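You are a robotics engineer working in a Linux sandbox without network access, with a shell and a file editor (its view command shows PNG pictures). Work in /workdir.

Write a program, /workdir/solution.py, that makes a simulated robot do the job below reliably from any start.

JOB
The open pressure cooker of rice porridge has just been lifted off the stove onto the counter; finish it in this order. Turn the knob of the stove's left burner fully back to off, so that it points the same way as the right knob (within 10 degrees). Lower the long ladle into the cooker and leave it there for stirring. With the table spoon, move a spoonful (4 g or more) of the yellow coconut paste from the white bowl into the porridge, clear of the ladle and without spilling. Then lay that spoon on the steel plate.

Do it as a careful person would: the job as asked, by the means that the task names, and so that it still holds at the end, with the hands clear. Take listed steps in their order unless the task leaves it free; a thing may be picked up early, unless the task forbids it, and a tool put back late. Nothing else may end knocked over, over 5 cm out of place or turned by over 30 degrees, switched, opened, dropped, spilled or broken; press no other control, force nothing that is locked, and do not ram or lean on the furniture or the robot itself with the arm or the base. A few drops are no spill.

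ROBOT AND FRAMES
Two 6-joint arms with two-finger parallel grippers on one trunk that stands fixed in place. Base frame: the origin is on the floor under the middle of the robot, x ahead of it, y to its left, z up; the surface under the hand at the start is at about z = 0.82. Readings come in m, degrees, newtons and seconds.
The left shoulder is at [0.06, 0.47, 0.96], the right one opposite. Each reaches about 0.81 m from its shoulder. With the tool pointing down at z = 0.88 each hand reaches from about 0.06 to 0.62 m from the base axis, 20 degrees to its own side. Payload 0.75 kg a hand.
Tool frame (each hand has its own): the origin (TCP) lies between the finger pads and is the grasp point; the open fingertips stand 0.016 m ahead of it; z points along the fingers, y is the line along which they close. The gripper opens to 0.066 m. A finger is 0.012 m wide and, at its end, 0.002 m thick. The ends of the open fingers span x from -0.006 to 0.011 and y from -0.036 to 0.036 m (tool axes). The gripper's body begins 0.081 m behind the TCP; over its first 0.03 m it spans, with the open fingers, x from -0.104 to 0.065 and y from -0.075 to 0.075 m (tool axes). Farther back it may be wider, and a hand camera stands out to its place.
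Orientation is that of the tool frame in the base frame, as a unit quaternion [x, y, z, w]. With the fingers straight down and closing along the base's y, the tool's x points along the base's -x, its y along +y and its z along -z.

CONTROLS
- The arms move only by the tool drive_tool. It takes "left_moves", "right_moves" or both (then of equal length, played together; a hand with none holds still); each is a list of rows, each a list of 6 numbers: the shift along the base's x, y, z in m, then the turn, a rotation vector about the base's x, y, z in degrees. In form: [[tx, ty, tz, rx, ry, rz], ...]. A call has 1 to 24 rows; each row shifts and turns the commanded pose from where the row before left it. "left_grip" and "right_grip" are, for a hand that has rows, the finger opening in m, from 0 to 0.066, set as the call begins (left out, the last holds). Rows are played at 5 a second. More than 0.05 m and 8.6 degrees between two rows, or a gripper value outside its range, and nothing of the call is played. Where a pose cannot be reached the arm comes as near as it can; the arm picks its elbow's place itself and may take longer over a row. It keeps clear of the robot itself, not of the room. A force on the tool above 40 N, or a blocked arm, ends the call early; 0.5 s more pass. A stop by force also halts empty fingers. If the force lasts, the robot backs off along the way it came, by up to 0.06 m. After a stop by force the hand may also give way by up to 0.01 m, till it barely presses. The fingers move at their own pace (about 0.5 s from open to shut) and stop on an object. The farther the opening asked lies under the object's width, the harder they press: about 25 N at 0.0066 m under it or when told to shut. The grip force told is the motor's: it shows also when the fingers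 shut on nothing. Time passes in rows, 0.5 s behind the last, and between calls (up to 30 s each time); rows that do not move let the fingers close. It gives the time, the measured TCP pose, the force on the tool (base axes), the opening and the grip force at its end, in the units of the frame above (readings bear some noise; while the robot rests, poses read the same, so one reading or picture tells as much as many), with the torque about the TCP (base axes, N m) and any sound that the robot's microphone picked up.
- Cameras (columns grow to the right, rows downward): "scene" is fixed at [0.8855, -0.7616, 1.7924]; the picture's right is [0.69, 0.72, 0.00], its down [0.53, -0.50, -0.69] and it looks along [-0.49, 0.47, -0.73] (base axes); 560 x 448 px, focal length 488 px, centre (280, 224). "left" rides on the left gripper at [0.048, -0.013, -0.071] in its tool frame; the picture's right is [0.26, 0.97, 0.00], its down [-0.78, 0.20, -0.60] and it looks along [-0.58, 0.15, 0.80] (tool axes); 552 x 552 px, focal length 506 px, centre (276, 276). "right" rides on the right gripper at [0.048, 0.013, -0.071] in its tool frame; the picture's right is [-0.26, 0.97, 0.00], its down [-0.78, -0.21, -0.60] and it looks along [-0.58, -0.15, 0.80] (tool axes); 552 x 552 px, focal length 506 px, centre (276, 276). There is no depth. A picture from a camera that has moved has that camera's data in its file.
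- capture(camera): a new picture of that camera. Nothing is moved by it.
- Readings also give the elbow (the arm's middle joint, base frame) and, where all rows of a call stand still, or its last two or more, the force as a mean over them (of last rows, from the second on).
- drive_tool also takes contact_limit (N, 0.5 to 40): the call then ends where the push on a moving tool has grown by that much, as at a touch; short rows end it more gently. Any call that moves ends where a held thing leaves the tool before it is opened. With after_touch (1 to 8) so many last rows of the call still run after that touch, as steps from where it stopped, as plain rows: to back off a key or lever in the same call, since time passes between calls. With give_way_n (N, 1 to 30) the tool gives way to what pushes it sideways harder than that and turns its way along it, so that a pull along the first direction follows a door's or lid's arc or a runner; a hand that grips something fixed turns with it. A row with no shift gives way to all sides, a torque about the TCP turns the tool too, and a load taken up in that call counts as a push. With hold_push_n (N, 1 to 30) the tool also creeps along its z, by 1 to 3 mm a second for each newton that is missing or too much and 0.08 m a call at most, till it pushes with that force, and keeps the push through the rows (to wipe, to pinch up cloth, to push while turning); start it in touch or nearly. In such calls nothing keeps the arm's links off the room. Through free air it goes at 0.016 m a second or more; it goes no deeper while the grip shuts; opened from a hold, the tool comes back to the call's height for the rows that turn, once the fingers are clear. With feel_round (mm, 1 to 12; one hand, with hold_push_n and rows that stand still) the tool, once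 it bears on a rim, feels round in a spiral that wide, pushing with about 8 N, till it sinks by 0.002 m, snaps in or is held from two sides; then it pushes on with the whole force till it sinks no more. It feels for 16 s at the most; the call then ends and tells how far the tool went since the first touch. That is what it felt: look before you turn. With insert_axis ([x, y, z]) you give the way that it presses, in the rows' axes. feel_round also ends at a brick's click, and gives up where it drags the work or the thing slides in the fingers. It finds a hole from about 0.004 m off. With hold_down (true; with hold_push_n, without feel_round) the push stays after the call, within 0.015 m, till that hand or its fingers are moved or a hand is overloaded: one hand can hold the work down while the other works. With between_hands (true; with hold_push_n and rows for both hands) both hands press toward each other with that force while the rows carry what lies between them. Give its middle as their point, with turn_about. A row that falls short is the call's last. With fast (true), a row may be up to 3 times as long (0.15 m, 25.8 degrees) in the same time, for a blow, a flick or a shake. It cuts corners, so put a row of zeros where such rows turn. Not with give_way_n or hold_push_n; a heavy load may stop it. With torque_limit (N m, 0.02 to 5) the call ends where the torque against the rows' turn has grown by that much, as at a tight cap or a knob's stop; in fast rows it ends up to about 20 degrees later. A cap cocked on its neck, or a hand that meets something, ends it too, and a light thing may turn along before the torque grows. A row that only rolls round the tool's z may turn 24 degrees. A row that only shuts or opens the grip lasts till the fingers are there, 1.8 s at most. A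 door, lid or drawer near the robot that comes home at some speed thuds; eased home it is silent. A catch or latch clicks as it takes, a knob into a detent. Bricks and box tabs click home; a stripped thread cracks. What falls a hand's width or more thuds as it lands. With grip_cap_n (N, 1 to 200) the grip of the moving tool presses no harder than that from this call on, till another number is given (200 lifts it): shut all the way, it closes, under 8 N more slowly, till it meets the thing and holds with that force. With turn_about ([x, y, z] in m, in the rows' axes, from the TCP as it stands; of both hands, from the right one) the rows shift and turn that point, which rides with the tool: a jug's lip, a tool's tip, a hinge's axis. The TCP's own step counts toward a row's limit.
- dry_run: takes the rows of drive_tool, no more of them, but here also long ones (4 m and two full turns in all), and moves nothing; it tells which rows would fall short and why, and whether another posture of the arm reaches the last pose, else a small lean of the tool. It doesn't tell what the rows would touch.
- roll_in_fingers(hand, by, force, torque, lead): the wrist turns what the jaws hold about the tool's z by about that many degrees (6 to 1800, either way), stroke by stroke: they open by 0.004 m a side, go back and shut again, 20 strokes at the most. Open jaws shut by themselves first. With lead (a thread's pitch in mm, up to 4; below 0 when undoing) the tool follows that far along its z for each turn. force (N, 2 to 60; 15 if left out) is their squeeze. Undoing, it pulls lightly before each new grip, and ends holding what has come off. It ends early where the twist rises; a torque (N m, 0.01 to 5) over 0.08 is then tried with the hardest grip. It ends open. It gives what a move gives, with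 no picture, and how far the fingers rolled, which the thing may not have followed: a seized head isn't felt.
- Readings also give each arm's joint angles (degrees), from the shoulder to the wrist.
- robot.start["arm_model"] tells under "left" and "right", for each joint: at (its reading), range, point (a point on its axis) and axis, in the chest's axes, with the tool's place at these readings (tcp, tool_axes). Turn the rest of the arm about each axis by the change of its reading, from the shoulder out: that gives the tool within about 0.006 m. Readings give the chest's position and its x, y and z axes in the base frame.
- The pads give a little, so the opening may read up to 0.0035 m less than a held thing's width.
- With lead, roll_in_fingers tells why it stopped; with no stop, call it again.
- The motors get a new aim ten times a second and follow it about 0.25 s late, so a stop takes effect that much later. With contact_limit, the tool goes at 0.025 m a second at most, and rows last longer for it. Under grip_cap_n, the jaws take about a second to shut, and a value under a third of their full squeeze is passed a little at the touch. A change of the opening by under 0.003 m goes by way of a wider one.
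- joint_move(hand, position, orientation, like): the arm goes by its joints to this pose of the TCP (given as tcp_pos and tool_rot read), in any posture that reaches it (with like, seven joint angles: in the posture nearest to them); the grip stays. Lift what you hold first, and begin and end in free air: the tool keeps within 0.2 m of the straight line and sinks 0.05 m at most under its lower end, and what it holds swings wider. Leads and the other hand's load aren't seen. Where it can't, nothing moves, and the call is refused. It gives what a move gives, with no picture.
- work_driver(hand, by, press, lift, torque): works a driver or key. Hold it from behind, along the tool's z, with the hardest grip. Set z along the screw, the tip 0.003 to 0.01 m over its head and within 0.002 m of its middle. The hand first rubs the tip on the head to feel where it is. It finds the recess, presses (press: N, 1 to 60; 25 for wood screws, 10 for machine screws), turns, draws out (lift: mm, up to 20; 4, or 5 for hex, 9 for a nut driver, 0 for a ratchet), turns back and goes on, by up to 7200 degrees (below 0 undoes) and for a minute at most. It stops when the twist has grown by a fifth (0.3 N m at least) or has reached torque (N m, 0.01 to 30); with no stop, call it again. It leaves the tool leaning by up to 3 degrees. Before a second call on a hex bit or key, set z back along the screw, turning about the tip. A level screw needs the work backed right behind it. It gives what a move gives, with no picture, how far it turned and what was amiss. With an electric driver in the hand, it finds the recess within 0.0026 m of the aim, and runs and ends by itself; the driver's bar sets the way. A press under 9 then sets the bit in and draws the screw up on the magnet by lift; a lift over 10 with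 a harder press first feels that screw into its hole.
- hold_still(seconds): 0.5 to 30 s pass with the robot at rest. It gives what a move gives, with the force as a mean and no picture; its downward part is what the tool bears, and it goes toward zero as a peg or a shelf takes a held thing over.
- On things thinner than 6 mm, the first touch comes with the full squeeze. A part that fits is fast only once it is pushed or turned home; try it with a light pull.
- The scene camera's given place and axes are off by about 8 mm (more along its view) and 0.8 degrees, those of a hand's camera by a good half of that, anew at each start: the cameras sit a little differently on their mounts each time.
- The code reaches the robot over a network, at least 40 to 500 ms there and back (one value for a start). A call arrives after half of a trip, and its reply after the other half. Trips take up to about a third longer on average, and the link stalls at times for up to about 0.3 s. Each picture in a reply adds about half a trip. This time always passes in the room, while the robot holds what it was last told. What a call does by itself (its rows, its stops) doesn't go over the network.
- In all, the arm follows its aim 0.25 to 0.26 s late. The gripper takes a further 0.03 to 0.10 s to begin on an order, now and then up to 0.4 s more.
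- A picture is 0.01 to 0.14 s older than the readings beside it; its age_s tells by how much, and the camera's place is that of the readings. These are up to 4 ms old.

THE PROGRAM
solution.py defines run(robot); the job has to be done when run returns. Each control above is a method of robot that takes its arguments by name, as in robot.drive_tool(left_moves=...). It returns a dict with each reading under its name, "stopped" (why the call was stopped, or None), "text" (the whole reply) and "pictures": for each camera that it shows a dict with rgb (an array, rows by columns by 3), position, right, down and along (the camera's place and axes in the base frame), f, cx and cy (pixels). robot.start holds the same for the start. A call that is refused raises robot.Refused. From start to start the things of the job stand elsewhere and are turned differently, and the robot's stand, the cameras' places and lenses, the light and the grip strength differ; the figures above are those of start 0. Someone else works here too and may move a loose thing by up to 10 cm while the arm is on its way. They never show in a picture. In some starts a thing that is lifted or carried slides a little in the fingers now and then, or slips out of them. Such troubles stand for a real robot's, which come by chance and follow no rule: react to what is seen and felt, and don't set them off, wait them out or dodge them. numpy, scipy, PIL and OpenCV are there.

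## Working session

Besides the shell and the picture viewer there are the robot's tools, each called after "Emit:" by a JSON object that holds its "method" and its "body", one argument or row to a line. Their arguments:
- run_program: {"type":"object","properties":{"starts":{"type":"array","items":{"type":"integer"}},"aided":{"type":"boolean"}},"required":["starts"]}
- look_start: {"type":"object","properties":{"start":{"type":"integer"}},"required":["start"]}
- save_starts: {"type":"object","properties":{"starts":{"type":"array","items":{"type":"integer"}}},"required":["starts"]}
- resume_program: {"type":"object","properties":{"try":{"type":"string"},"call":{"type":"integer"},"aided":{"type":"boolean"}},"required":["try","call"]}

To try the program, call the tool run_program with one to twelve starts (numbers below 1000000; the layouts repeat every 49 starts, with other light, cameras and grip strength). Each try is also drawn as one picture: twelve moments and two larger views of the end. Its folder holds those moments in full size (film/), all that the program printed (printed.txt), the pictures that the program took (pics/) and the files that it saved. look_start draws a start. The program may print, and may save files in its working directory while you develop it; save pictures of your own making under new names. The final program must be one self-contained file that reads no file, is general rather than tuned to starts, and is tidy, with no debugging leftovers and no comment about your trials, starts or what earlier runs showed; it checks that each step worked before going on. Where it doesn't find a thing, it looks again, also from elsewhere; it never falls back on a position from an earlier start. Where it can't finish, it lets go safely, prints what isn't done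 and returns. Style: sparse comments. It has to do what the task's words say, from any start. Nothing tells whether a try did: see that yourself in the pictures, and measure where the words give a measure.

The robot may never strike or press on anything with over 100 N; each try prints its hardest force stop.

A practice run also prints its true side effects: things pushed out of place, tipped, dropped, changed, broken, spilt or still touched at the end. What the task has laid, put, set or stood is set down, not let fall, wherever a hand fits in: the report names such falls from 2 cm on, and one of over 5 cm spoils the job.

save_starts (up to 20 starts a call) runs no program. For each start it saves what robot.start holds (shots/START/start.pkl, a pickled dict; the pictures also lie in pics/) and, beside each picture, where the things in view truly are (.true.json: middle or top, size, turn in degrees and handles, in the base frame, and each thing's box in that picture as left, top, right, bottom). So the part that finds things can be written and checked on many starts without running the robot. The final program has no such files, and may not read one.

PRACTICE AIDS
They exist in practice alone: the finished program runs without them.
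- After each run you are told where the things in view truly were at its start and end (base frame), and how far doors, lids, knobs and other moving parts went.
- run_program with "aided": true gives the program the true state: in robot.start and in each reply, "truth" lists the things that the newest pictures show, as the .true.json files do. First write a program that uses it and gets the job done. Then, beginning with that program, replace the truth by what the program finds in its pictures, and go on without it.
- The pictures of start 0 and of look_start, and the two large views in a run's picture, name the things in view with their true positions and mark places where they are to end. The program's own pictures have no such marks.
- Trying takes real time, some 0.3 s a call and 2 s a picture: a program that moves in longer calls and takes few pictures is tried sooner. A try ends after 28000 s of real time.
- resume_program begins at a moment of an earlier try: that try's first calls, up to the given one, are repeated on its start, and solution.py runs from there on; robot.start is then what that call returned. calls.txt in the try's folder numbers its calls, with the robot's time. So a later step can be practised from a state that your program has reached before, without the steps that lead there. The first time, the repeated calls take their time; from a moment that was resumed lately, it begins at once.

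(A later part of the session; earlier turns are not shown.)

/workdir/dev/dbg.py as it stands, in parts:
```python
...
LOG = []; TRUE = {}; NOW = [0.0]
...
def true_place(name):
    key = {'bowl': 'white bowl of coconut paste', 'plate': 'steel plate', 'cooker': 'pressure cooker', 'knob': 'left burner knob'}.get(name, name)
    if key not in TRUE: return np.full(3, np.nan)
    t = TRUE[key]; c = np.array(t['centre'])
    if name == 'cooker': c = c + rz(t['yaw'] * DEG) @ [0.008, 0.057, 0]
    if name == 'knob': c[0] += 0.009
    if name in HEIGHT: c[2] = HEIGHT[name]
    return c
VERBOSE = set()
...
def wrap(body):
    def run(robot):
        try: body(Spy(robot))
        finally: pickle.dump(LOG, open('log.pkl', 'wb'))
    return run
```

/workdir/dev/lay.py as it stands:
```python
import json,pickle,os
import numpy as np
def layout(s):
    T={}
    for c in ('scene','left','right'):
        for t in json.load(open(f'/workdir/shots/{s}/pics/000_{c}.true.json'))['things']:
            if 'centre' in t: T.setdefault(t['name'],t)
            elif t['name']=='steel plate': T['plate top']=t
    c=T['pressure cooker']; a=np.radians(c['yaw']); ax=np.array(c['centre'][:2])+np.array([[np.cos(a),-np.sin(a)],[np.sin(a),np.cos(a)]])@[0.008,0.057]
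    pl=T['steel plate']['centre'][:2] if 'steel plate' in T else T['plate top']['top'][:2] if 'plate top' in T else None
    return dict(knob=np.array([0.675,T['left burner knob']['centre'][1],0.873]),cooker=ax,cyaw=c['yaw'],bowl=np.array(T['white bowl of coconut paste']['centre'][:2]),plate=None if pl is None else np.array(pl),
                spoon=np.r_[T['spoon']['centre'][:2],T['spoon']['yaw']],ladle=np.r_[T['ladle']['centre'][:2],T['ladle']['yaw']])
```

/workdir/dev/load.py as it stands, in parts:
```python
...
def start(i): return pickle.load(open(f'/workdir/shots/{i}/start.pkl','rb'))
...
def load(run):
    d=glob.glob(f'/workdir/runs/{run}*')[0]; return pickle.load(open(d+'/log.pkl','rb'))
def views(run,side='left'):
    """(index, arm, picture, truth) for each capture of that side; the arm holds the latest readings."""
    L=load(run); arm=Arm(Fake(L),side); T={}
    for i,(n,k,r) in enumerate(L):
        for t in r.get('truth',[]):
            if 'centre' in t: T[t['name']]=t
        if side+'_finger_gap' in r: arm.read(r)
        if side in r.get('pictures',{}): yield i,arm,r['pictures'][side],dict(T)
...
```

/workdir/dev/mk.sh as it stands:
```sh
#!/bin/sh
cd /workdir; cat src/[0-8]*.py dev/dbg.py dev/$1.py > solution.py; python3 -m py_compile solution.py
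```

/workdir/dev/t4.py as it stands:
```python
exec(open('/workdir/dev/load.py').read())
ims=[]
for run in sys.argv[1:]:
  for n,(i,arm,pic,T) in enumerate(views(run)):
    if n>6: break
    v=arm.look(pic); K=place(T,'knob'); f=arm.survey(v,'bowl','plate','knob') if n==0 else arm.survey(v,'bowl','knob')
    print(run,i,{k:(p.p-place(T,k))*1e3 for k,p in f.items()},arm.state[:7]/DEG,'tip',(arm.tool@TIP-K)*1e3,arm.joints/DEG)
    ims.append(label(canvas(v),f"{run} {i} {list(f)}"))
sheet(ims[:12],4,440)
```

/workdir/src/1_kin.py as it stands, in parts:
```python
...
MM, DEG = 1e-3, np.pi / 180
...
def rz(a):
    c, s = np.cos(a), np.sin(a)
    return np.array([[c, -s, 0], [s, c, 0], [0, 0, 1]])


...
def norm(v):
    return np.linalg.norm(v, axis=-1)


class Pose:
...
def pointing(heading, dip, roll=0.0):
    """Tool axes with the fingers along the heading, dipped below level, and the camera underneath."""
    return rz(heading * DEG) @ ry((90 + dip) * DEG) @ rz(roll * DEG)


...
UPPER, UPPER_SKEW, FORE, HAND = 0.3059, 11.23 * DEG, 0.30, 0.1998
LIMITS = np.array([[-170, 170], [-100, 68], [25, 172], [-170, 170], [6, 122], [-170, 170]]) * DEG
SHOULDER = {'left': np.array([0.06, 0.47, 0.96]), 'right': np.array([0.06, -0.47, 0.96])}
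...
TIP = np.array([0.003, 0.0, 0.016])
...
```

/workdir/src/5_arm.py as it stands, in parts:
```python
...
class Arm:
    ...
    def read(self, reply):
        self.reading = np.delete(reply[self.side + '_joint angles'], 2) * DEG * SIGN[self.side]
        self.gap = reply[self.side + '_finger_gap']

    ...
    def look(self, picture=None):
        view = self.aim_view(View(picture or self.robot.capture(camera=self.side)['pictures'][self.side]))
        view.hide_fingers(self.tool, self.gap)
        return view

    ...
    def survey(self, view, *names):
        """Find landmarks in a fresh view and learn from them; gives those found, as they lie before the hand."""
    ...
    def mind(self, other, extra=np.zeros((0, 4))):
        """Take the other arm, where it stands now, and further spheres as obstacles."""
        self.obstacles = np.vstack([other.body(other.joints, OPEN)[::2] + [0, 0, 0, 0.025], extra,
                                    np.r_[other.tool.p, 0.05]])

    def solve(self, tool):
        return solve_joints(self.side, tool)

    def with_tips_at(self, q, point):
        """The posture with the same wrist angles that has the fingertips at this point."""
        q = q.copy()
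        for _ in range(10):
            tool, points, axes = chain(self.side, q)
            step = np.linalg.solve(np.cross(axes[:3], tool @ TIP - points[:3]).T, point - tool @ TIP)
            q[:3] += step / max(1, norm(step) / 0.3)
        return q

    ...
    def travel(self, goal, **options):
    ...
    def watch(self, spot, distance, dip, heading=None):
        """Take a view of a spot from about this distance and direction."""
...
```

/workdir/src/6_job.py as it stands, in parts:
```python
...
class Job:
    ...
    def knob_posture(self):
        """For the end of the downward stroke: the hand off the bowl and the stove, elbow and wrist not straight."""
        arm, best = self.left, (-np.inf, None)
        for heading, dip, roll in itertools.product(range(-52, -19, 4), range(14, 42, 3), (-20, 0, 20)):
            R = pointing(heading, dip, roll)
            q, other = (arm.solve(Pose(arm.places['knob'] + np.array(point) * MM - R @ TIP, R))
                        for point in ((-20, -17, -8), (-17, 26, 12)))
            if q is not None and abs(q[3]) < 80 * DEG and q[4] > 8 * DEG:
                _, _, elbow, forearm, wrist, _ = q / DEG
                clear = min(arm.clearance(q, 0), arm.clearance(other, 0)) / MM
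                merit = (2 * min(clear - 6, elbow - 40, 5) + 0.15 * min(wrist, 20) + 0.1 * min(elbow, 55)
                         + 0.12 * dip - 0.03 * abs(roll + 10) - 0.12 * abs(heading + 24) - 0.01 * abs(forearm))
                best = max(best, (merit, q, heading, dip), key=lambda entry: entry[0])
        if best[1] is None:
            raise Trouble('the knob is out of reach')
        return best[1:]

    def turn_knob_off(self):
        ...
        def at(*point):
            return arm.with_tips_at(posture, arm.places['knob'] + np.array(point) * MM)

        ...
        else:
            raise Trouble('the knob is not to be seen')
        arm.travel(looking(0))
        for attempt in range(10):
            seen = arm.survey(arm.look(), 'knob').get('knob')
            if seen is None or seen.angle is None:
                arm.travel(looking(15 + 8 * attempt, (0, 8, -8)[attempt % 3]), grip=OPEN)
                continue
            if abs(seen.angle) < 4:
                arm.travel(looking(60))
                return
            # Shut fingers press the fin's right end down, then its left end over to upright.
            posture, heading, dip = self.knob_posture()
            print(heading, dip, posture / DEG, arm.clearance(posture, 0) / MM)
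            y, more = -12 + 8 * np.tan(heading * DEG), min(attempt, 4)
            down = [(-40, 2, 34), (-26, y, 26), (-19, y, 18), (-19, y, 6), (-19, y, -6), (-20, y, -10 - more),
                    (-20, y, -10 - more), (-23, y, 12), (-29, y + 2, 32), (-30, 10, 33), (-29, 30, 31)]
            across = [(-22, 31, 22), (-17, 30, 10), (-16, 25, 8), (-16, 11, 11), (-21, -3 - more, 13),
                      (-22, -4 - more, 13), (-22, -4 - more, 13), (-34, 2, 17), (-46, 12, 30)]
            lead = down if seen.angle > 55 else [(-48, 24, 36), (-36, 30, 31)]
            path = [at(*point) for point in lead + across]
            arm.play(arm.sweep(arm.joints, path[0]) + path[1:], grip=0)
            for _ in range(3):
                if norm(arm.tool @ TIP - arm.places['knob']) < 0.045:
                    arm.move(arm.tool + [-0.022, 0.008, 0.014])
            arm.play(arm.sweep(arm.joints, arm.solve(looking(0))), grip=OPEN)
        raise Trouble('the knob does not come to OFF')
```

Emit:
{"method": "run_program", "body": {
  "starts": [17,39,49,31],
  "aided": true
}}

```text
start 17: the program ran to its end; ended at 5 s after 4 calls; force stops 0; side effects: none; picture: runs/020_start17/film.png
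truly, at the start (base frame, m): left burner knob middle [0.666, -0.03, 0.873], turned to 90.0 degrees (shut 0.0, open 180.0); ladle middle [0.298, -0.447, 0.825], turned -89.0 degrees; pressure cooker middle [0.432, -0.227, 0.89], turned 0.0 degrees; spoon middle [0.312, 0.061, 0.829], turned 22.0 degrees; white bowl of coconut paste middle [0.496, 0.071, 0.85], turned -10.0 degrees; steel plate top [0.378, 0.302, 0.821], turned -11.0 degrees; steel plate middle [0.378, 0.302, 0.83], turned -11.0 degrees
truly, at the end (base frame, m): left burner knob middle [0.666, -0.03, 0.873], turned to 90.0 degrees (shut 0.0, open 180.0); ladle middle [0.298, -0.447, 0.825], turned -89.0 degrees; pressure cooker middle [0.432, -0.227, 0.89], turned 0.0 degrees; spoon middle [0.312, 0.061, 0.829], turned 22.0 degrees; white bowl of coconut paste middle [0.496, 0.071, 0.85], turned -10.0 degrees; lighter button middle [0.716, -0.182, 0.916], slid to -0.0 (shut 0.0, open 0.014); left burner head middle [0.844, 0.0, 0.914], turned -90.0 degrees; left pan support middle [0.844, 0.0, 0.919], turned -90.0 degrees; gas lighter middle [0.805, -0.189, 0.915], turned -94.0 degrees; gas stove middle [0.824, -0.197, 0.867], turned -90.0 degrees; right burner knob middle [0.666, -0.341, 0.873], turned to 0.0 degrees (shut 0.0, open 180.0); steel plate middle [0.378, 0.302, 0.83], turned -11.0 degrees; right burner head middle [0.843, -0.371, 0.914], turned -90.0 degrees; right pan support middle [0.843, -0.371, 0.919], turned -90.0 degrees
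truly, parts that move: left burner knob turns from 0 (shut) to 180 (open) degrees: 90 at the start, 90 to 90 on the way, 90 at the end; lighter button slides from 0 (shut) to 14 (open) mm: -0 at the start, -0 to -0 on the way, -0 at the end; right burner knob turns from 0 (shut) to 180 (open) degrees: 0 at the start, 0 to 0 on the way, 0 at the end
TROUBLE the knob is out of reach

start 39: the program ran to its end; ended at 15 s after 9 calls; force stops 0; side effects: none; picture: runs/020_start39/film.png
truly, at the start (base frame, m): left burner knob middle [0.666, -0.03, 0.873], turned to 90.0 degrees (shut 0.0, open 180.0); ladle middle [0.298, -0.447, 0.825], turned -89.0 degrees; pressure cooker middle [0.492, -0.289, 0.89], turned -5.0 degrees; spoon middle [0.296, 0.077, 0.829], turned 112.0 degrees; white bowl of coconut paste middle [0.472, 0.042, 0.85], turned -56.0 degrees; steel plate top [0.309, 0.315, 0.821], turned 84.0 degrees; steel plate middle [0.309, 0.315, 0.83], turned 84.0 degrees; steel bowl middle [0.585, 0.46, 0.845], turned -90.0 degrees; steel bowl middle [0.58, 0.605, 0.845], turned -90.0 degrees
truly, at the end (base frame, m): left burner knob middle [0.666, -0.03, 0.873], turned to -0.0 degrees (shut 0.0, open 180.0); ladle middle [0.298, -0.447, 0.825], turned -89.0 degrees; pressure cooker middle [0.492, -0.289, 0.89], turned -5.0 degrees; spoon middle [0.296, 0.077, 0.829], turned 112.0 degrees; white bowl of coconut paste middle [0.472, 0.042, 0.85], turned -56.0 degrees; steel plate top [0.309, 0.315, 0.821], turned 84.0 degrees; lighter button middle [0.717, -0.183, 0.916], slid to -0.0 (shut 0.0, open 0.014); pressure weight middle [0.735, 0.215, 0.837], turned -90.0 degrees; left burner head middle [0.844, -0.001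, 0.914], turned -90.0 degrees; left pan support middle [0.844, -0.001, 0.919], turned -90.0 degrees; gas lighter middle [0.805, -0.189, 0.915], turned -94.0 degrees; gas stove middle [0.824, -0.197, 0.867], turned -90.0 degrees; right burner knob middle [0.666, -0.341, 0.873], turned to 0.0 degrees (shut 0.0, open 180.0); steel plate middle [0.309, 0.315, 0.83], turned 84.0 degrees
truly, parts that move: left burner knob turns from 0 (shut) to 180 (open) degrees: 90 at the start, -0 to 90 on the way, -0 at the end; lighter button slides from 0 (shut) to 14 (open) mm: -0 at the start, -0 to -0 on the way, -0 at the end; right burner knob turns from 0 (shut) to 180 (open) degrees: 0 at the start, 0 to 0 on the way, 0 at the end
 t=3.8 n=12 knob 90.0
-48 20 [-37.5  67.2  38.2 -63.8  11.   47.1] 4.890205565354439
   !! t=10.9 call 5 ['heard: click']
 t=11.7 n=24 knob -0.0

start 49: the program ran to its end; ended at 31 s after 15 calls; force stops 0; side effects: none; picture: runs/020_start49/film.png
truly, at the start (base frame, m): left burner knob middle [0.666, -0.03, 0.873], turned to 90.0 degrees (shut 0.0, open 180.0); ladle middle [0.322, -0.579, 0.825], turned -87.0 degrees; pressure cooker middle [0.506, -0.277, 0.89], turned 6.0 degrees; spoon middle [0.281, 0.014, 0.829], turned -73.0 degrees; white bowl of coconut paste middle [0.492, 0.043, 0.85], turned 138.0 degrees; steel plate top [0.358, 0.412, 0.821], turned 6.0 degrees
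truly, at the end (base frame, m): left burner knob middle [0.666, -0.031, 0.873], turned to -0.0 degrees (shut 0.0, open 180.0); ladle middle [0.322, -0.579, 0.825], turned -87.0 degrees; pressure cooker middle [0.506, -0.277, 0.89], turned 6.0 degrees; spoon middle [0.281, 0.014, 0.829], turned -73.0 degrees; white bowl of coconut paste middle [0.488, 0.045, 0.85], turned 141.0 degrees; steel plate top [0.358, 0.412, 0.821], turned 6.0 degrees; lighter button middle [0.717, -0.183, 0.916], slid to -0.0 (shut 0.0, open 0.014); left burner head middle [0.844, -0.001, 0.914], turned -90.0 degrees; left pan support middle [0.844, -0.001, 0.919], turned -90.0 degrees; gas lighter middle [0.805, -0.189, 0.915], turned -94.0 degrees; gas stove middle [0.824, -0.197, 0.867], turned -90.0 degrees; right burner knob middle [0.666, -0.342, 0.873], turned to 0.0 degrees (shut 0.0, open 180.0)
truly, parts that move: left burner knob turns from 0 (shut) to 180 (open) degrees: 90 at the start, -0 to 90 on the way, -0 at the end; lighter button slides from 0 (shut) to 14 (open) mm: -0 at the start, -0 to -0 on the way, -0 at the end; right burner knob turns from 0 (shut) to 180 (open) degrees: 0 at the start, 0 to 0 on the way, 0 at the end
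-52 23 [-36.4  67.7  35.  -53.2  18.   58. ] 4.582186894414683
 t=13.2 n=24 knob 49.7
-48 23 [-37.6  66.9  36.8 -45.   13.5  48.3] 0.31710876812218736
 t=19.9 n=14 knob 5.1
-48 23 [-37.6  67.1  36.4 -44.6  13.7  47.9] 0.3074715135551742
   !! t=26.6 call 12 ['heard: click']
 t=26.6 n=14 knob -0.0

start 31: the program ran to its end; ended at 22 s after 11 calls; force stops 0; side effects: none; picture: runs/020_start31/film.png
truly, at the start (base frame, m): left burner knob middle [0.666, 0.02, 0.873], turned to 90.0 degrees (shut 0.0, open 180.0); ladle middle [0.29, -0.165, 0.825], turned 98.0 degrees; pressure cooker middle [0.503, -0.3, 0.89], turned 12.0 degrees; spoon middle [0.32, 0.11, 0.829], turned -60.0 degrees; white bowl of coconut paste middle [0.499, 0.059, 0.85], turned -134.0 degrees; steel plate top [0.366, 0.364, 0.821], turned -63.0 degrees; steel plate middle [0.366, 0.364, 0.83], turned -63.0 degrees
truly, at the end (base frame, m): left burner knob middle [0.666, 0.02, 0.873], turned to -0.0 degrees (shut 0.0, open 180.0); ladle middle [0.29, -0.165, 0.825], turned 98.0 degrees; pressure cooker middle [0.503, -0.3, 0.89], turned 12.0 degrees; spoon middle [0.32, 0.11, 0.829], turned -60.0 degrees; white bowl of coconut paste middle [0.499, 0.059, 0.85], turned -134.0 degrees; lighter button middle [0.716, -0.132, 0.916], slid to -0.0 (shut 0.0, open 0.014); pressure weight middle [0.735, 0.265, 0.837], turned -90.0 degrees; left burner head middle [0.844, 0.05, 0.914], turned -90.0 degrees; left pan support middle [0.844, 0.05, 0.919], turned -90.0 degrees; gas lighter middle [0.805, -0.139, 0.915], turned -94.0 degrees; gas stove middle [0.824, -0.147, 0.867], turned -90.0 degrees; steel plate middle [0.366, 0.364, 0.83], turned -63.0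 degrees; right burner knob middle [0.666, -0.291, 0.873], turned to 0.0 degrees (shut 0.0, open 180.0)
truly, parts that move: left burner knob turns from 0 (shut) to 180 (open) degrees: 90 at the start, -0 to 90 on the way, -0 at the end; lighter button slides from 0 (shut) to 14 (open) mm: -0 at the start, -0 to -0 on the way, -0 at the end; right burner knob turns from 0 (shut) to 180 (open) degrees: 0 at the start, 0 to 0 on the way, 0 at the end
-44 38 [-38.1  62.4  36.5  -9.4  29.6  31.9] 2.7852619638533915
 t=11.7 n=23 knob 34.0
-44 38 [-38.   62.7  35.8  -9.5  30.   31.9] 3.257985186701859
   !! t=17.9 call 8 ['heard: click']
 t=17.9 n=14 knob -0.0
```

```bash
cd /workdir/dev; python3 t4.py 020_start17 020_start49 020_start31
```

```text
020_start17 0 {'bowl': array([-1.91, -2.83, -2.06]), 'plate': array([-7.67, -8.29,  1.82]), 'knob': array([ 0.4 ,  1.04, -0.17])} [ 0.02  0.11  0.01 -3.31 -1.05 -0.88  0.  ] tip [-413.11  121.2   256.5 ] [-60.08  19.32  46.81  -3.31 113.65 -60.88]
020_start17 2 {'knob': array([ -1.49, -14.02,  -0.62])} [ 0.36  0.07 -0.1  -3.74 -1.14  0.51 -0.01] tip [-137.53   66.3    87.21] [-44.84  40.63  49.7    9.16  60.16 -16.79]
020_start17 4 {'knob': array([ -5.82, -12.68,  -0.31])} [ 0.4   0.   -0.11 -3.94 -0.9   0.57 -0.01] tip [-56.32   9.33  36.9 ] [-44.4   57.82  35.49  17.36  39.3  -22.93]
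020_start49 0 {'bowl': array([-2.96,  5.95, -0.21]), 'knob': array([-2.05,  7.74, -0.79])} [-0.06 -0.14 -0.02  1.42  0.78  1.78 -0.  ] tip [-396.76  115.99  258.32] [-60.66  25.85  35.68   1.42 119.78 -58.72]
020_start49 2 {'knob': array([1.76, 9.06, 1.15])} [-0.16 -0.06  0.06  1.93  0.68  2.08  0.02] tip [-144.43   72.78   86.43] [-45.06  38.01  54.56  10.03  58.08 -17.72]
020_start49 4 {'knob': array([ 4.04,  9.72, -0.32])} [-0.16 -0.05  0.09  2.09  0.6   2.04  0.01] tip [-51.73  27.74  36.58] [-42.86  53.89  43.39  17.69  34.8  -23.06]
020_start49 8 {'knob': array([5.64, 8.58, 0.71])} [-0.1  -0.02  0.08  2.21  0.56  2.21  0.01] tip [-47.62  28.17  37.95] [-42.4   54.54  41.98  16.21  35.06 -21.39]
020_start49 11 {'knob': array([5.9 , 9.44, 0.71])} [-0.06 -0.01  0.07  2.3   0.56  2.37  0.01] tip [-48.34  30.05  38.47] [-42.36  53.96  43.07  16.3   34.36 -21.83]
020_start49 14 {'knob': array([ 5.43,  9.45, -0.38])} [-0.03 -0.01  0.07  2.33  0.57  2.48  0.01] tip [-46.95  29.22  39.05] [-42.23  54.65  41.47  15.23  35.37 -20.42]
020_start31 0 {'bowl': array([ -5.14, -15.09,  -0.79]), 'plate': array([  0.56, -16.76,   1.07]), 'knob': array([ -2.8 , -18.11,   0.5 ])} [ 0.06  0.18  0.12 -2.92  0.05 -1.62  0.01] tip [-409.45   64.    255.86] [-60.34  23.19  40.72  -2.92 117.05 -61.92]
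020_start31 2 {'knob': array([ -7.18, -14.52,  -0.03])} [ 0.09  0.12  0.05 -3.29  0.24 -2.35 -0.  ] tip [-142.72   44.33   86.29] [-43.01  34.42  60.85   8.51  55.04 -17.65]
020_start31 4 {'knob': array([ -9.66, -12.86,  -0.43])} [ 0.11  0.04  0.02 -3.5   0.49 -2.55 -0.01] tip [-60.9    5.97  38.03] [-41.29  46.51  56.92  18.1   28.89 -23.35]
020_start31 7 {'knob': array([ -7.51, -13.74,   0.35])} [ 0.17  0.05  0.01 -3.48  0.47 -2.47 -0.  ] tip [-61.13   7.61  37.04] [-41.13  45.93  58.61  18.72  27.07 -23.97]
020_start31 10 {'knob': array([ -8.16, -13.93,  -0.28])} [ 0.18  0.04  0.01 -3.5   0.5  -2.43 -0.01] tip [-62.44   6.92  36.5 ] [-41.22  45.91  58.61  18.4   27.3  -23.43]
```

```bash
cd /workdir/dev; python3 - <<'E'
exec(open('/workdir/dev/load.py').read())
print(np.ptp([start(i)['chest position'] for i in range(40)],axis=0)*1e3)
for i,arm,pic,T in views('020_start17'):
    f=arm.survey(arm.look(pic),*(('bowl','plate','knob') if i==0 else ('bowl','knob'))); print({k:v*1e3 for k,v in arm.places.items()},{k:v.p*1e3 for k,v in f.items()},np.sqrt(np.diag(arm.doubt))[10:]*1e3)
for h in (-52,-44,-36,-28):
  for d in (14,17,20,23):
    R=pointing(h,d); q=arm.solve(Pose(arm.places['knob']+np.array((-20,-17,-8))*MM-R@TIP,R)); print(h,d,None if q is None else q/DEG)
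E
```

```text
[0.4 0.5 0.4]
{'bowl': array([494.88,  67.61, 879.  ]), 'plate': array([369.1 , 293.66, 840.  ]), 'knob': array([675.25, -28.89, 873.  ])} {'bowl': array([494.09,  68.17, 876.94]), 'plate': array([370.33, 293.71, 841.82]), 'knob': array([675.4 , -28.96, 872.83])} [   5.67    8.12    7.44    6.89 1000.   1000.      9.46   12.93]
{'bowl': array([495.12,  62.13, 879.  ]), 'plate': array([374.04, 289.88, 840.  ]), 'knob': array([673.38, -42.59, 873.  ])} {'knob': array([673.51, -44.02, 872.38])} [   5.44    6.2     4.71    6.08 1000.   1000.      6.29    6.97]
{'bowl': array([493.82,  62.53, 879.  ]), 'plate': array([372.95, 290.67, 840.  ]), 'knob': array([670.5 , -42.29, 873.  ])} {'knob': array([669.18, -42.68, 872.69])} [   5.2     5.87    4.27    5.71 1000.   1000.      5.12    6.29]
-52 14 None
-52 17 None
-52 20 None
-52 23 None
-44 14 None
-44 17 None
-44 20 None
-44 23 None
-36 14 None
-36 17 None
-36 20 None
-36 23 None
-28 14 None
-28 17 None
-28 20 None
-28 23 None
```

```bash
cd /workdir; python3 - <<'E'
s=open('src/1_kin.py').read()
s=s.replace("[-100, 68]","[-100, 69.5]")
open('src/1_kin.py','w').write(s)
s=open('src/5_arm.py').read()
s=s.replace("            q[:3] += step / max(1, norm(step) / 0.3)\n        return q","            q[:3] += step / max(1, norm(step) / 0.3)\n        return np.clip(q, *LIMITS.T)")
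open('src/5_arm.py','w').write(s)
s=open('src/6_job.py').read()
s=s.replace("abs(q[3]) < 80 * DEG and q[4] > 8 * DEG","abs(q[3]) < 105 * DEG and q[4] > 8 * DEG")
s=s.replace("- 0.01 * abs(forearm))","- 0.03 * abs(forearm - 20))")
a=s.index("            down = [(-40, 2, 34)"); b=s.index("            path = [at(")
s=s[:a]+'''            down = [(-29, y + 2, 28), (-19, y, 18), (-19, y, 6), (-19, y, -6), (-20, y, -10 - more),
                    (-20, y, -10 - more), (-23, y, 12), (-29, y + 2, 32), (-30, 14, 33), (-29, 34, 32)]
            across = [(-26, 33, 29), (-20, 32, 18), (-17, 30, 9), (-16, 25, 8), (-16, 11, 11), (-21, -3 - more, 13),
                      (-22, -4 - more, 13), (-22, -4 - more, 13), (-34, 2, 17), (-46, 12, 30)]
            lead = down if seen.angle > 55 else [(-38, 31, 33)]
'''+s[b:]
s=s.replace("return best[1:]","return best[1:]").replace("abs(seen.angle) < 4","abs(seen.angle) < 5")
open('src/6_job.py','w').write(s)
E
dev/mk.sh x1
```

```text
(no output)
```

Emit:
{"method": "run_program", "body": {
  "starts": [17,49,31],
  "aided": true
}}

```text
start 17: the program ran to its end; ended at 23 s after 12 calls; force stops 1, the hardest at 40 N; side effects: none; picture: runs/021_start17/film.png
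truly, at the start (base frame, m): left burner knob middle [0.666, -0.03, 0.873], turned to 90.0 degrees (shut 0.0, open 180.0); ladle middle [0.298, -0.447, 0.825], turned -89.0 degrees; pressure cooker middle [0.432, -0.227, 0.89], turned 0.0 degrees; spoon middle [0.312, 0.061, 0.829], turned 22.0 degrees; white bowl of coconut paste middle [0.496, 0.071, 0.85], turned -10.0 degrees; steel plate top [0.378, 0.302, 0.821], turned -11.0 degrees; steel plate middle [0.378, 0.302, 0.83], turned -11.0 degrees
truly, at the end (base frame, m): left burner knob middle [0.666, -0.031, 0.873], turned to 0.0 degrees (shut 0.0, open 180.0); ladle middle [0.298, -0.447, 0.825], turned -89.0 degrees; pressure cooker middle [0.432, -0.227, 0.89], turned 0.0 degrees; spoon middle [0.312, 0.061, 0.829], turned 22.0 degrees; white bowl of coconut paste middle [0.495, 0.071, 0.85], turned -10.0 degrees; lighter button middle [0.717, -0.183, 0.916], slid to -0.0 (shut 0.0, open 0.014); left burner head middle [0.844, -0.001, 0.914], turned -90.0 degrees; left pan support middle [0.844, -0.001, 0.919], turned -90.0 degrees; gas lighter middle [0.805, -0.189, 0.915], turned -94.0 degrees; gas stove middle [0.824, -0.197, 0.867], turned -90.0 degrees; steel plate middle [0.378, 0.302, 0.83], turned -11.0 degrees; right burner knob middle [0.666, -0.342, 0.873], turned to 0.0 degrees (shut 0.0, open 180.0)
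truly, parts that move: left burner knob turns from 0 (shut) to 180 (open) degrees: 90 at the start, 0 to 90 on the way, 0 at the end; lighter button slides from 0 (shut) to 14 (open) mm: -0 at the start, -0 to -0 on the way, -0 at the end; right burner knob turns from 0 (shut) to 180 (open) degrees: 0 at the start, 0 to 0 on the way, 0 at the end
-44 23 [-41.3  69.4  31.8 -11.9  12.1  32.7] 7.659681446157279
 t=11.4 n=24 knob 51.0
-48 20 [-39.9  69.5  33.6 -47.2  10.4  69.5] 4.939563905188585
   !! t=17.1 call 8 ['heard: click', 'stopped in row 13 (left hand): the force on the tool passed its limit at 40 N (the reading']
 t=17.1 n=16 knob 0.0

start 49: the program ran to its end; ended at 26 s after 12 calls; force stops 0; side effects: none; picture: runs/021_start49/film.png
truly, at the start (base frame, m): left burner knob middle [0.666, -0.03, 0.873], turned to 90.0 degrees (shut 0.0, open 180.0); ladle middle [0.322, -0.579, 0.825], turned -87.0 degrees; pressure cooker middle [0.506, -0.277, 0.89], turned 6.0 degrees; spoon middle [0.281, 0.014, 0.829], turned -73.0 degrees; white bowl of coconut paste middle [0.492, 0.043, 0.85], turned 138.0 degrees; steel plate top [0.358, 0.412, 0.821], turned 6.0 degrees
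truly, at the end (base frame, m): left burner knob middle [0.666, -0.03, 0.873], turned to 0.3 degrees (shut 0.0, open 180.0); ladle middle [0.322, -0.579, 0.825], turned -87.0 degrees; pressure cooker middle [0.506, -0.277, 0.89], turned 6.0 degrees; spoon middle [0.281, 0.014, 0.829], turned -73.0 degrees; white bowl of coconut paste middle [0.485, 0.046, 0.85], turned 135.0 degrees; steel plate top [0.358, 0.412, 0.821], turned 6.0 degrees; lighter button middle [0.717, -0.183, 0.916], slid to -0.0 (shut 0.0, open 0.014); left burner head middle [0.844, 0.0, 0.914], turned -90.0 degrees; left pan support middle [0.844, 0.0, 0.919], turned -90.0 degrees; gas lighter middle [0.805, -0.189, 0.915], turned -94.0 degrees; gas stove middle [0.824, -0.197, 0.867], turned -90.0 degrees; right burner knob middle [0.666, -0.341, 0.873], turned to 0.0 degrees (shut 0.0, open 180.0)
truly, parts that move: left burner knob turns from 0 (shut) to 180 (open) degrees: 90 at the start, 0.3 to 90 on the way, 0.3 at the end; lighter button slides from 0 (shut) to 14 (open) mm: -0 at the start, -0 to -0 on the way, -0 at the end; right burner knob turns from 0 (shut) to 180 (open) degrees: 0 at the start, 0 to 0 on the way, 0 at the end
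-52 23 [-36.4  67.4  35.7 -54.1  17.8  58.9] 4.484998618563399
 t=13.1 n=24 knob 55.8
-32 26 [-42.8  67.9  32.7  32.1  18.4 -55.6] -1.1307889080329063
   !! t=21.5 call 9 ['heard: click']
 t=21.5 n=22 knob 0.3

start 31: the program ran to its end; ended at 23 s after 13 calls; force stops 1, the hardest at 40 N; side effects: none; picture: runs/021_start31/film.png
truly, at the start (base frame, m): left burner knob middle [0.666, 0.02, 0.873], turned to 90.0 degrees (shut 0.0, open 180.0); ladle middle [0.29, -0.165, 0.825], turned 98.0 degrees; pressure cooker middle [0.503, -0.3, 0.89], turned 12.0 degrees; spoon middle [0.32, 0.11, 0.829], turned -60.0 degrees; white bowl of coconut paste middle [0.499, 0.059, 0.85], turned -134.0 degrees; steel plate top [0.366, 0.364, 0.821], turned -63.0 degrees; steel plate middle [0.366, 0.364, 0.83], turned -63.0 degrees
truly, at the end (base frame, m): left burner knob middle [0.666, 0.02, 0.873], turned to 3.4 degrees (shut 0.0, open 180.0); ladle middle [0.29, -0.165, 0.825], turned 98.0 degrees; pressure cooker middle [0.503, -0.3, 0.89], turned 12.0 degrees; spoon middle [0.32, 0.11, 0.829], turned -60.0 degrees; white bowl of coconut paste middle [0.499, 0.059, 0.85], turned -134.0 degrees; lighter button middle [0.717, -0.133, 0.916], slid to -0.0 (shut 0.0, open 0.014); pressure weight middle [0.735, 0.265, 0.837], turned -90.0 degrees; left burner head middle [0.844, 0.05, 0.914], turned -90.0 degrees; left pan support middle [0.844, 0.05, 0.919], turned -90.0 degrees; gas lighter middle [0.805, -0.139, 0.915], turned -94.0 degrees; gas stove middle [0.824, -0.147, 0.867], turned -90.0 degrees; steel plate middle [0.366, 0.364, 0.83], turned -63.0 degrees; right burner knob middle [0.666, -0.291, 0.873], turned to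 0.0 degrees (shut 0.0, open 180.0)
truly, parts that move: left burner knob turns from 0 (shut) to 180 (open) degrees: 90 at the start, 0 to 90 on the way, 3.4 at the end; lighter button slides from 0 (shut) to 14 (open) mm: -0 at the start, -0 to -0 on the way, -0 at the end; right burner knob turns from 0 (shut) to 180 (open) degrees: 0 at the start, 0 to 0 on the way, 0 at the end
-36 38 [-40.4  63.   35.3   7.   30.   11.2] 0.5398175071164024
 t=11.7 n=23 knob 9.7
-36 38 [-40.5  63.1  35.    7.   30.2  11.1] 0.5398175071167355
   !! t=17.2 call 8 ['heard: click', 'stopped in row 11 (left hand): the force on the tool passed its limit at 40 N (the reading']
 t=17.2 n=13 knob 0.0
```

```bash
cd /workdir; python3 - <<'E'
import json
for t in json.load(open('shots/5/pics/000_scene.true.json'))['things']:
    if t['name'] in ('ladle','spoon','pressure cooker','white bowl of coconut paste','steel plate'): print(t)
E
cat > dev/x2.py <<'E'
VERBOSE |= {'see'}
def body(robot):
    job = Job(robot); L, R = job.left, job.right
    la, sp = true_place('ladle'), true_place('spoon')
    hl, hs = TRUE['ladle']['yaw'], TRUE['spoon']['yaw']
    def tr(arm, spot, d, dip, h, *names):
        try: v = arm.watch(spot, d, dip, h)
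        except Trouble as e: print(e); return
        LOG[-1][2]['spot'] = spot
        if names: arm.survey(v, *names)
    R.mind(L)
    tr(R, true_place('cooker'), 0.3, 50, None, 'cooker', 'bowl')
    tr(R, true_place('cooker'), 0.25, 45, 70, 'cooker', 'bowl')
    u = rz(hl * DEG)[:, 0]
    tr(R, la, 0.36, 70, 0); tr(R, la, 0.33, 65, 90)
    tr(R, la + u * 0.08, 0.2, 65, 0); tr(R, la - u * 0.08, 0.2, 65, 0)
    tr(R, la + u * 0.07, 0.2, 25, 20); tr(R, la - u * 0.07, 0.2, 25, 20)
    R.travel(Pose([0.3, -0.4, 1.15], pointing(0, 90)))
    L.mind(R)
    tr(L, true_place('bowl'), 0.25, 55, None, 'bowl', 'plate', 'knob')
    tr(L, true_place('plate'), 0.3, 55, None, 'bowl', 'plate')
    tr(L, sp, 0.25, 65, -30); tr(L, sp, 0.2, 60, -90); tr(L, sp, 0.2, 25, -20)
run = wrap(body)
E
dev/mk.sh x2
```

```text
{'name': 'ladle', 'centre': [0.298, -0.397, 0.825], 'size': [0.318, 0.068, 0.05], 'yaw': -89.0, 'tilt': 10, 'foot_top_z': [0.774, 0.876], 'box': [112, 278, 221, 413]}
{'name': 'pressure cooker', 'centre': [0.432, -0.177, 0.89], 'size': [0.215, 0.367, 0.14], 'yaw': 0.0, 'tilt': 0, 'foot_top_z': [0.82, 0.96], 'box': [188, 210, 358, 316]}
{'name': 'spoon', 'centre': [0.269, 0.115, 0.829], 'size': [0.189, 0.039, 0.018], 'yaw': -86.0, 'tilt': 0, 'foot_top_z': [0.82, 0.838], 'handles': [[0.267, 0.141, 0.828]], 'box': [275, 165, 314, 209]}
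{'name': 'white bowl of coconut paste', 'centre': [0.47, 0.13, 0.85], 'size': [0.132, 0.132, 0.059], 'yaw': -90.0, 'tilt': 0, 'foot_top_z': [0.82, 0.879], 'box': [343, 183, 398, 230]}
{'name': 'steel plate', 'top': [0.357, 0.365, 0.821], 'size': [0.116, 0.116], 'yaw': 96.0}
{'name': 'steel plate', 'centre': [0.357, 0.365, 0.83], 'size': [0.208, 0.208, 0.02], 'yaw': 96.0, 'tilt': 0, 'foot_top_z': [0.82, 0.84], 'box': [333, 119, 409, 170]}
```

Emit:
{"method": "run_program", "body": {
  "starts": [5,17],
  "aided": true
}}

```text
start 5: the program ran to its end; ended at 34 s after 29 calls; force stops 0; side effects: the machine was left at fault (leak stove); picture: runs/022_start5/film.png
truly, at the start (base frame, m): left burner knob middle [0.666, 0.02, 0.873], turned to 90.0 degrees (shut 0.0, open 180.0); ladle middle [0.298, -0.397, 0.825], turned -89.0 degrees; pressure cooker middle [0.432, -0.177, 0.89], turned 0.0 degrees; spoon middle [0.269, 0.115, 0.829], turned -86.0 degrees; white bowl of coconut paste middle [0.47, 0.13, 0.85], turned -90.0 degrees; steel plate top [0.357, 0.365, 0.821], turned 96.0 degrees; steel plate middle [0.357, 0.365, 0.83], turned 96.0 degrees
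truly, at the end (base frame, m): left burner knob middle [0.666, 0.02, 0.873], turned to 90.0 degrees (shut 0.0, open 180.0); ladle middle [0.298, -0.397, 0.825], turned -89.0 degrees; pressure cooker middle [0.432, -0.177, 0.89], turned 0.0 degrees; spoon middle [0.269, 0.115, 0.829], turned -86.0 degrees; white bowl of coconut paste middle [0.47, 0.13, 0.85], turned -90.0 degrees; steel plate top [0.357, 0.365, 0.821], turned 96.0 degrees; steel plate middle [0.357, 0.365, 0.83], turned 96.0 degrees; right pot cupboard door middle [0.264, 0.009, 0.47], turned to 0.0 degrees (shut 0.0, open 108.0); steel tumbler middle [0.432, 0.135, 0.526], turned -90.0 degrees; left pot cupboard door middle [0.264, 0.318, 0.47], turned to 0.0 degrees (shut 0.0, open 108.0)
truly, parts that move: left burner knob turns from 0 (shut) to 180 (open) degrees: 90 at the start, 90 to 90 on the way, 90 at the end; right burner knob turns from 0 (shut) to 180 (open) degrees: 0 at the start, 0 to 0 on the way, 0 at the end; lighter button slides from 0 (shut) to 14 (open) mm: -0 at the start, -0 to -0 on the way, -0 at the end; left store cupboard door turns from 0 (shut) to 108 (open) degrees: 0 at the start, 0 to 0 on the way, 0 at the end; right pot cupboard door turns from 0 (shut) to 108 (open) degrees: 0 at the start, 0 to 0 on the way, 0 at the end; left pot cupboard door turns from 0 (shut) to 108 (open) degrees: 0 at the start, 0 to 0 on the way, 0 at the end
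 see l t=0.0 #0 bowl:[-4.3 -7.8 -0.9]s0.86 plate:[ 3.8 -8.1  1. ]s1.00 knob:[ -8.2 -12.8  -0.7]s1.00 ang 88.3/90.0 missing [] [ 0.1  0.   0.  -0.1  0.3 -2.1  0. ]
 see r t=0.0 #0 cooker:[-5.2 -0.8 -0.4]s0.97 missing [] [-0.  -0.6 -0.3  2.   1.1  0.1 -0. ]
 see r t=2.7 #2 cooker:[-2.6  7.1  0.4]s0.82 bowl:[-6.8 11.1  3. ]s1.00 missing [] [-0.1 -0.4  0.   1.5  0.2 -2.  -0. ]
 see r t=4.2 #4 cooker:[-1.7  5.9 -0.5]s0.74 bowl:[-6.1  5.7  5.3]s0.98 missing [] [-0.  -0.3  0.1  1.4  0.1 -1.6 -0. ]
   !! t=17.1 call 13 ['right hand out of reach, approached as far as the arm can: row 8 (row 8: the arm would mee']
   !! t=17.9 call 14 ['right hand out of reach, approached as far as the arm can: row 1 (row 1: the arm would mee']
   !! t=18.6 call 15 ['right hand out of reach, approached as far as the arm can: row 1 (row 1: the arm would mee']
the right arm finds no clear way
   !! t=19.4 call 16 ['right hand out of reach, approached as far as the arm can: row 1 (row 1: the arm would mee']
   !! t=20.2 call 17 ['right hand out of reach, approached as far as the arm can: row 1 (row 1: the arm would mee']
   !! t=21.0 call 18 ['right hand out of reach, approached as far as the arm can: row 1 (row 1: the arm would mee']
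the right arm finds no clear way
 see l t=24.8 #21 bowl:[-3.9 -0.4 -0.6]s1.00 knob:[-3.  -3.2 -2.7]s0.75 ang 88.3/90.0 missing ['plate'] [-0.  -0.   0.1 -0.1  0.4 -3.1 -0. ]
 see l t=26.8 #23 plate:[-2.7 -4.  -0.1]s1.00 missing ['bowl'] [-0.1 -0.   0.1 -0.1  0.3 -3.4 -0. ]

start 17: the program ran to its end; ended at 41 s after 28 calls; force stops 0; side effects: the machine was left at fault (leak stove); picture: runs/022_start17/film.png
truly, at the start (base frame, m): left burner knob middle [0.666, -0.03, 0.873], turned to 90.0 degrees (shut 0.0, open 180.0); ladle middle [0.298, -0.447, 0.825], turned -89.0 degrees; pressure cooker middle [0.432, -0.227, 0.89], turned 0.0 degrees; spoon middle [0.312, 0.061, 0.829], turned 22.0 degrees; white bowl of coconut paste middle [0.496, 0.071, 0.85], turned -10.0 degrees; steel plate top [0.378, 0.302, 0.821], turned -11.0 degrees; steel plate middle [0.378, 0.302, 0.83], turned -11.0 degrees
truly, at the end (base frame, m): left burner knob middle [0.666, -0.03, 0.873], turned to 90.0 degrees (shut 0.0, open 180.0); ladle middle [0.298, -0.447, 0.825], turned -89.0 degrees; pressure cooker middle [0.432, -0.227, 0.89], turned 0.0 degrees; spoon middle [0.312, 0.061, 0.829], turned 22.0 degrees; white bowl of coconut paste middle [0.496, 0.071, 0.85], turned -10.0 degrees; steel plate top [0.378, 0.302, 0.821], turned -11.0 degrees; steel plate middle [0.378, 0.302, 0.83], turned -11.0 degrees; right pot cupboard door middle [0.264, -0.041, 0.47], turned to 0.0 degrees (shut 0.0, open 108.0)
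truly, parts that move: left burner knob turns from 0 (shut) to 180 (open) degrees: 90 at the start, 90 to 90 on the way, 90 at the end; right burner knob turns from 0 (shut) to 180 (open) degrees: 0 at the start, 0 to 0 on the way, 0 at the end; lighter button slides from 0 (shut) to 14 (open) mm: -0 at the start, -0 to -0 on the way, -0 at the end; right store cupboard door turns from 0 (shut) to 108 (open) degrees: 0 at the start, 0 to 0 on the way, 0 at the end; left store cupboard door turns from 0 (shut) to 108 (open) degrees: 0 at the start, 0 to 0 on the way, 0 at the end; right pot cupboard door turns from 0 (shut) to 108 (open) degrees: 0 at the start, 0 to 0 on the way, 0 at the end
 see l t=0.0 #0 bowl:[-1.9 -2.8 -2.1]s1.00 plate:[-7.7 -8.3  1.8]s1.00 knob:[ 0.4  1.  -0.2]s1.00 ang 89.6/90.0 missing [] [ 0.   0.1  0.  -3.3 -1.1 -0.9  0. ]
 see r t=0.0 #0 cooker:[-3.6 -3.7 -0.4]s1.00 missing [] [ 0.  -0.2 -0.  -0.8  1.8 -0.4 -0. ]
 see r t=2.6 #2 cooker:[-0.5  0.4 -0.7]s0.87 bowl:[0.9 5.  2.4]s0.99 missing [] [-0.  -0.1  0.2 -1.1  1.3 -2.8 -0. ]
 see r t=4.9 #4 cooker:[-3.7 -3.9 -2.5]s0.80 bowl:[ 5.8 -9.1  3.3]s1.00 missing [] [ 0.  -0.2 -0.1 -1.3  2.1  0.1  0. ]
   !! t=20.3 call 13 ['right hand out of reach, approached as far as the arm can: row 8 (row 8: the arm would mee']
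   !! t=21.7 call 15 ['right hand out of reach, approached as far as the arm can: row 1 (row 1: the arm would mee']
   !! t=22.7 call 16 ['right hand out of reach, approached as far as the arm can: row 1 (row 1: the arm would mee']
   !! t=23.7 call 17 ['right hand out of reach, approached as far as the arm can: row 1 (row 1: the arm would mee']
the right arm finds no clear way
 see l t=28.1 #20 bowl:[ -3.  -10.4  -0.9]s1.00 knob:[ -2.  -10.   -0.1]s1.00 ang 88.7/90.0 missing ['plate'] [ 0.2 -0.  -0.  -3.9 -0.9  0.3 -0. ]
 see l t=31.2 #22 bowl:[-10.1  -4.3   2.4]s1.00 plate:[-1.5 -8.6 -0.3]s0.96 missing [] [ 0.4 -0.1 -0.2 -4.  -0.5  1.1  0. ]
```

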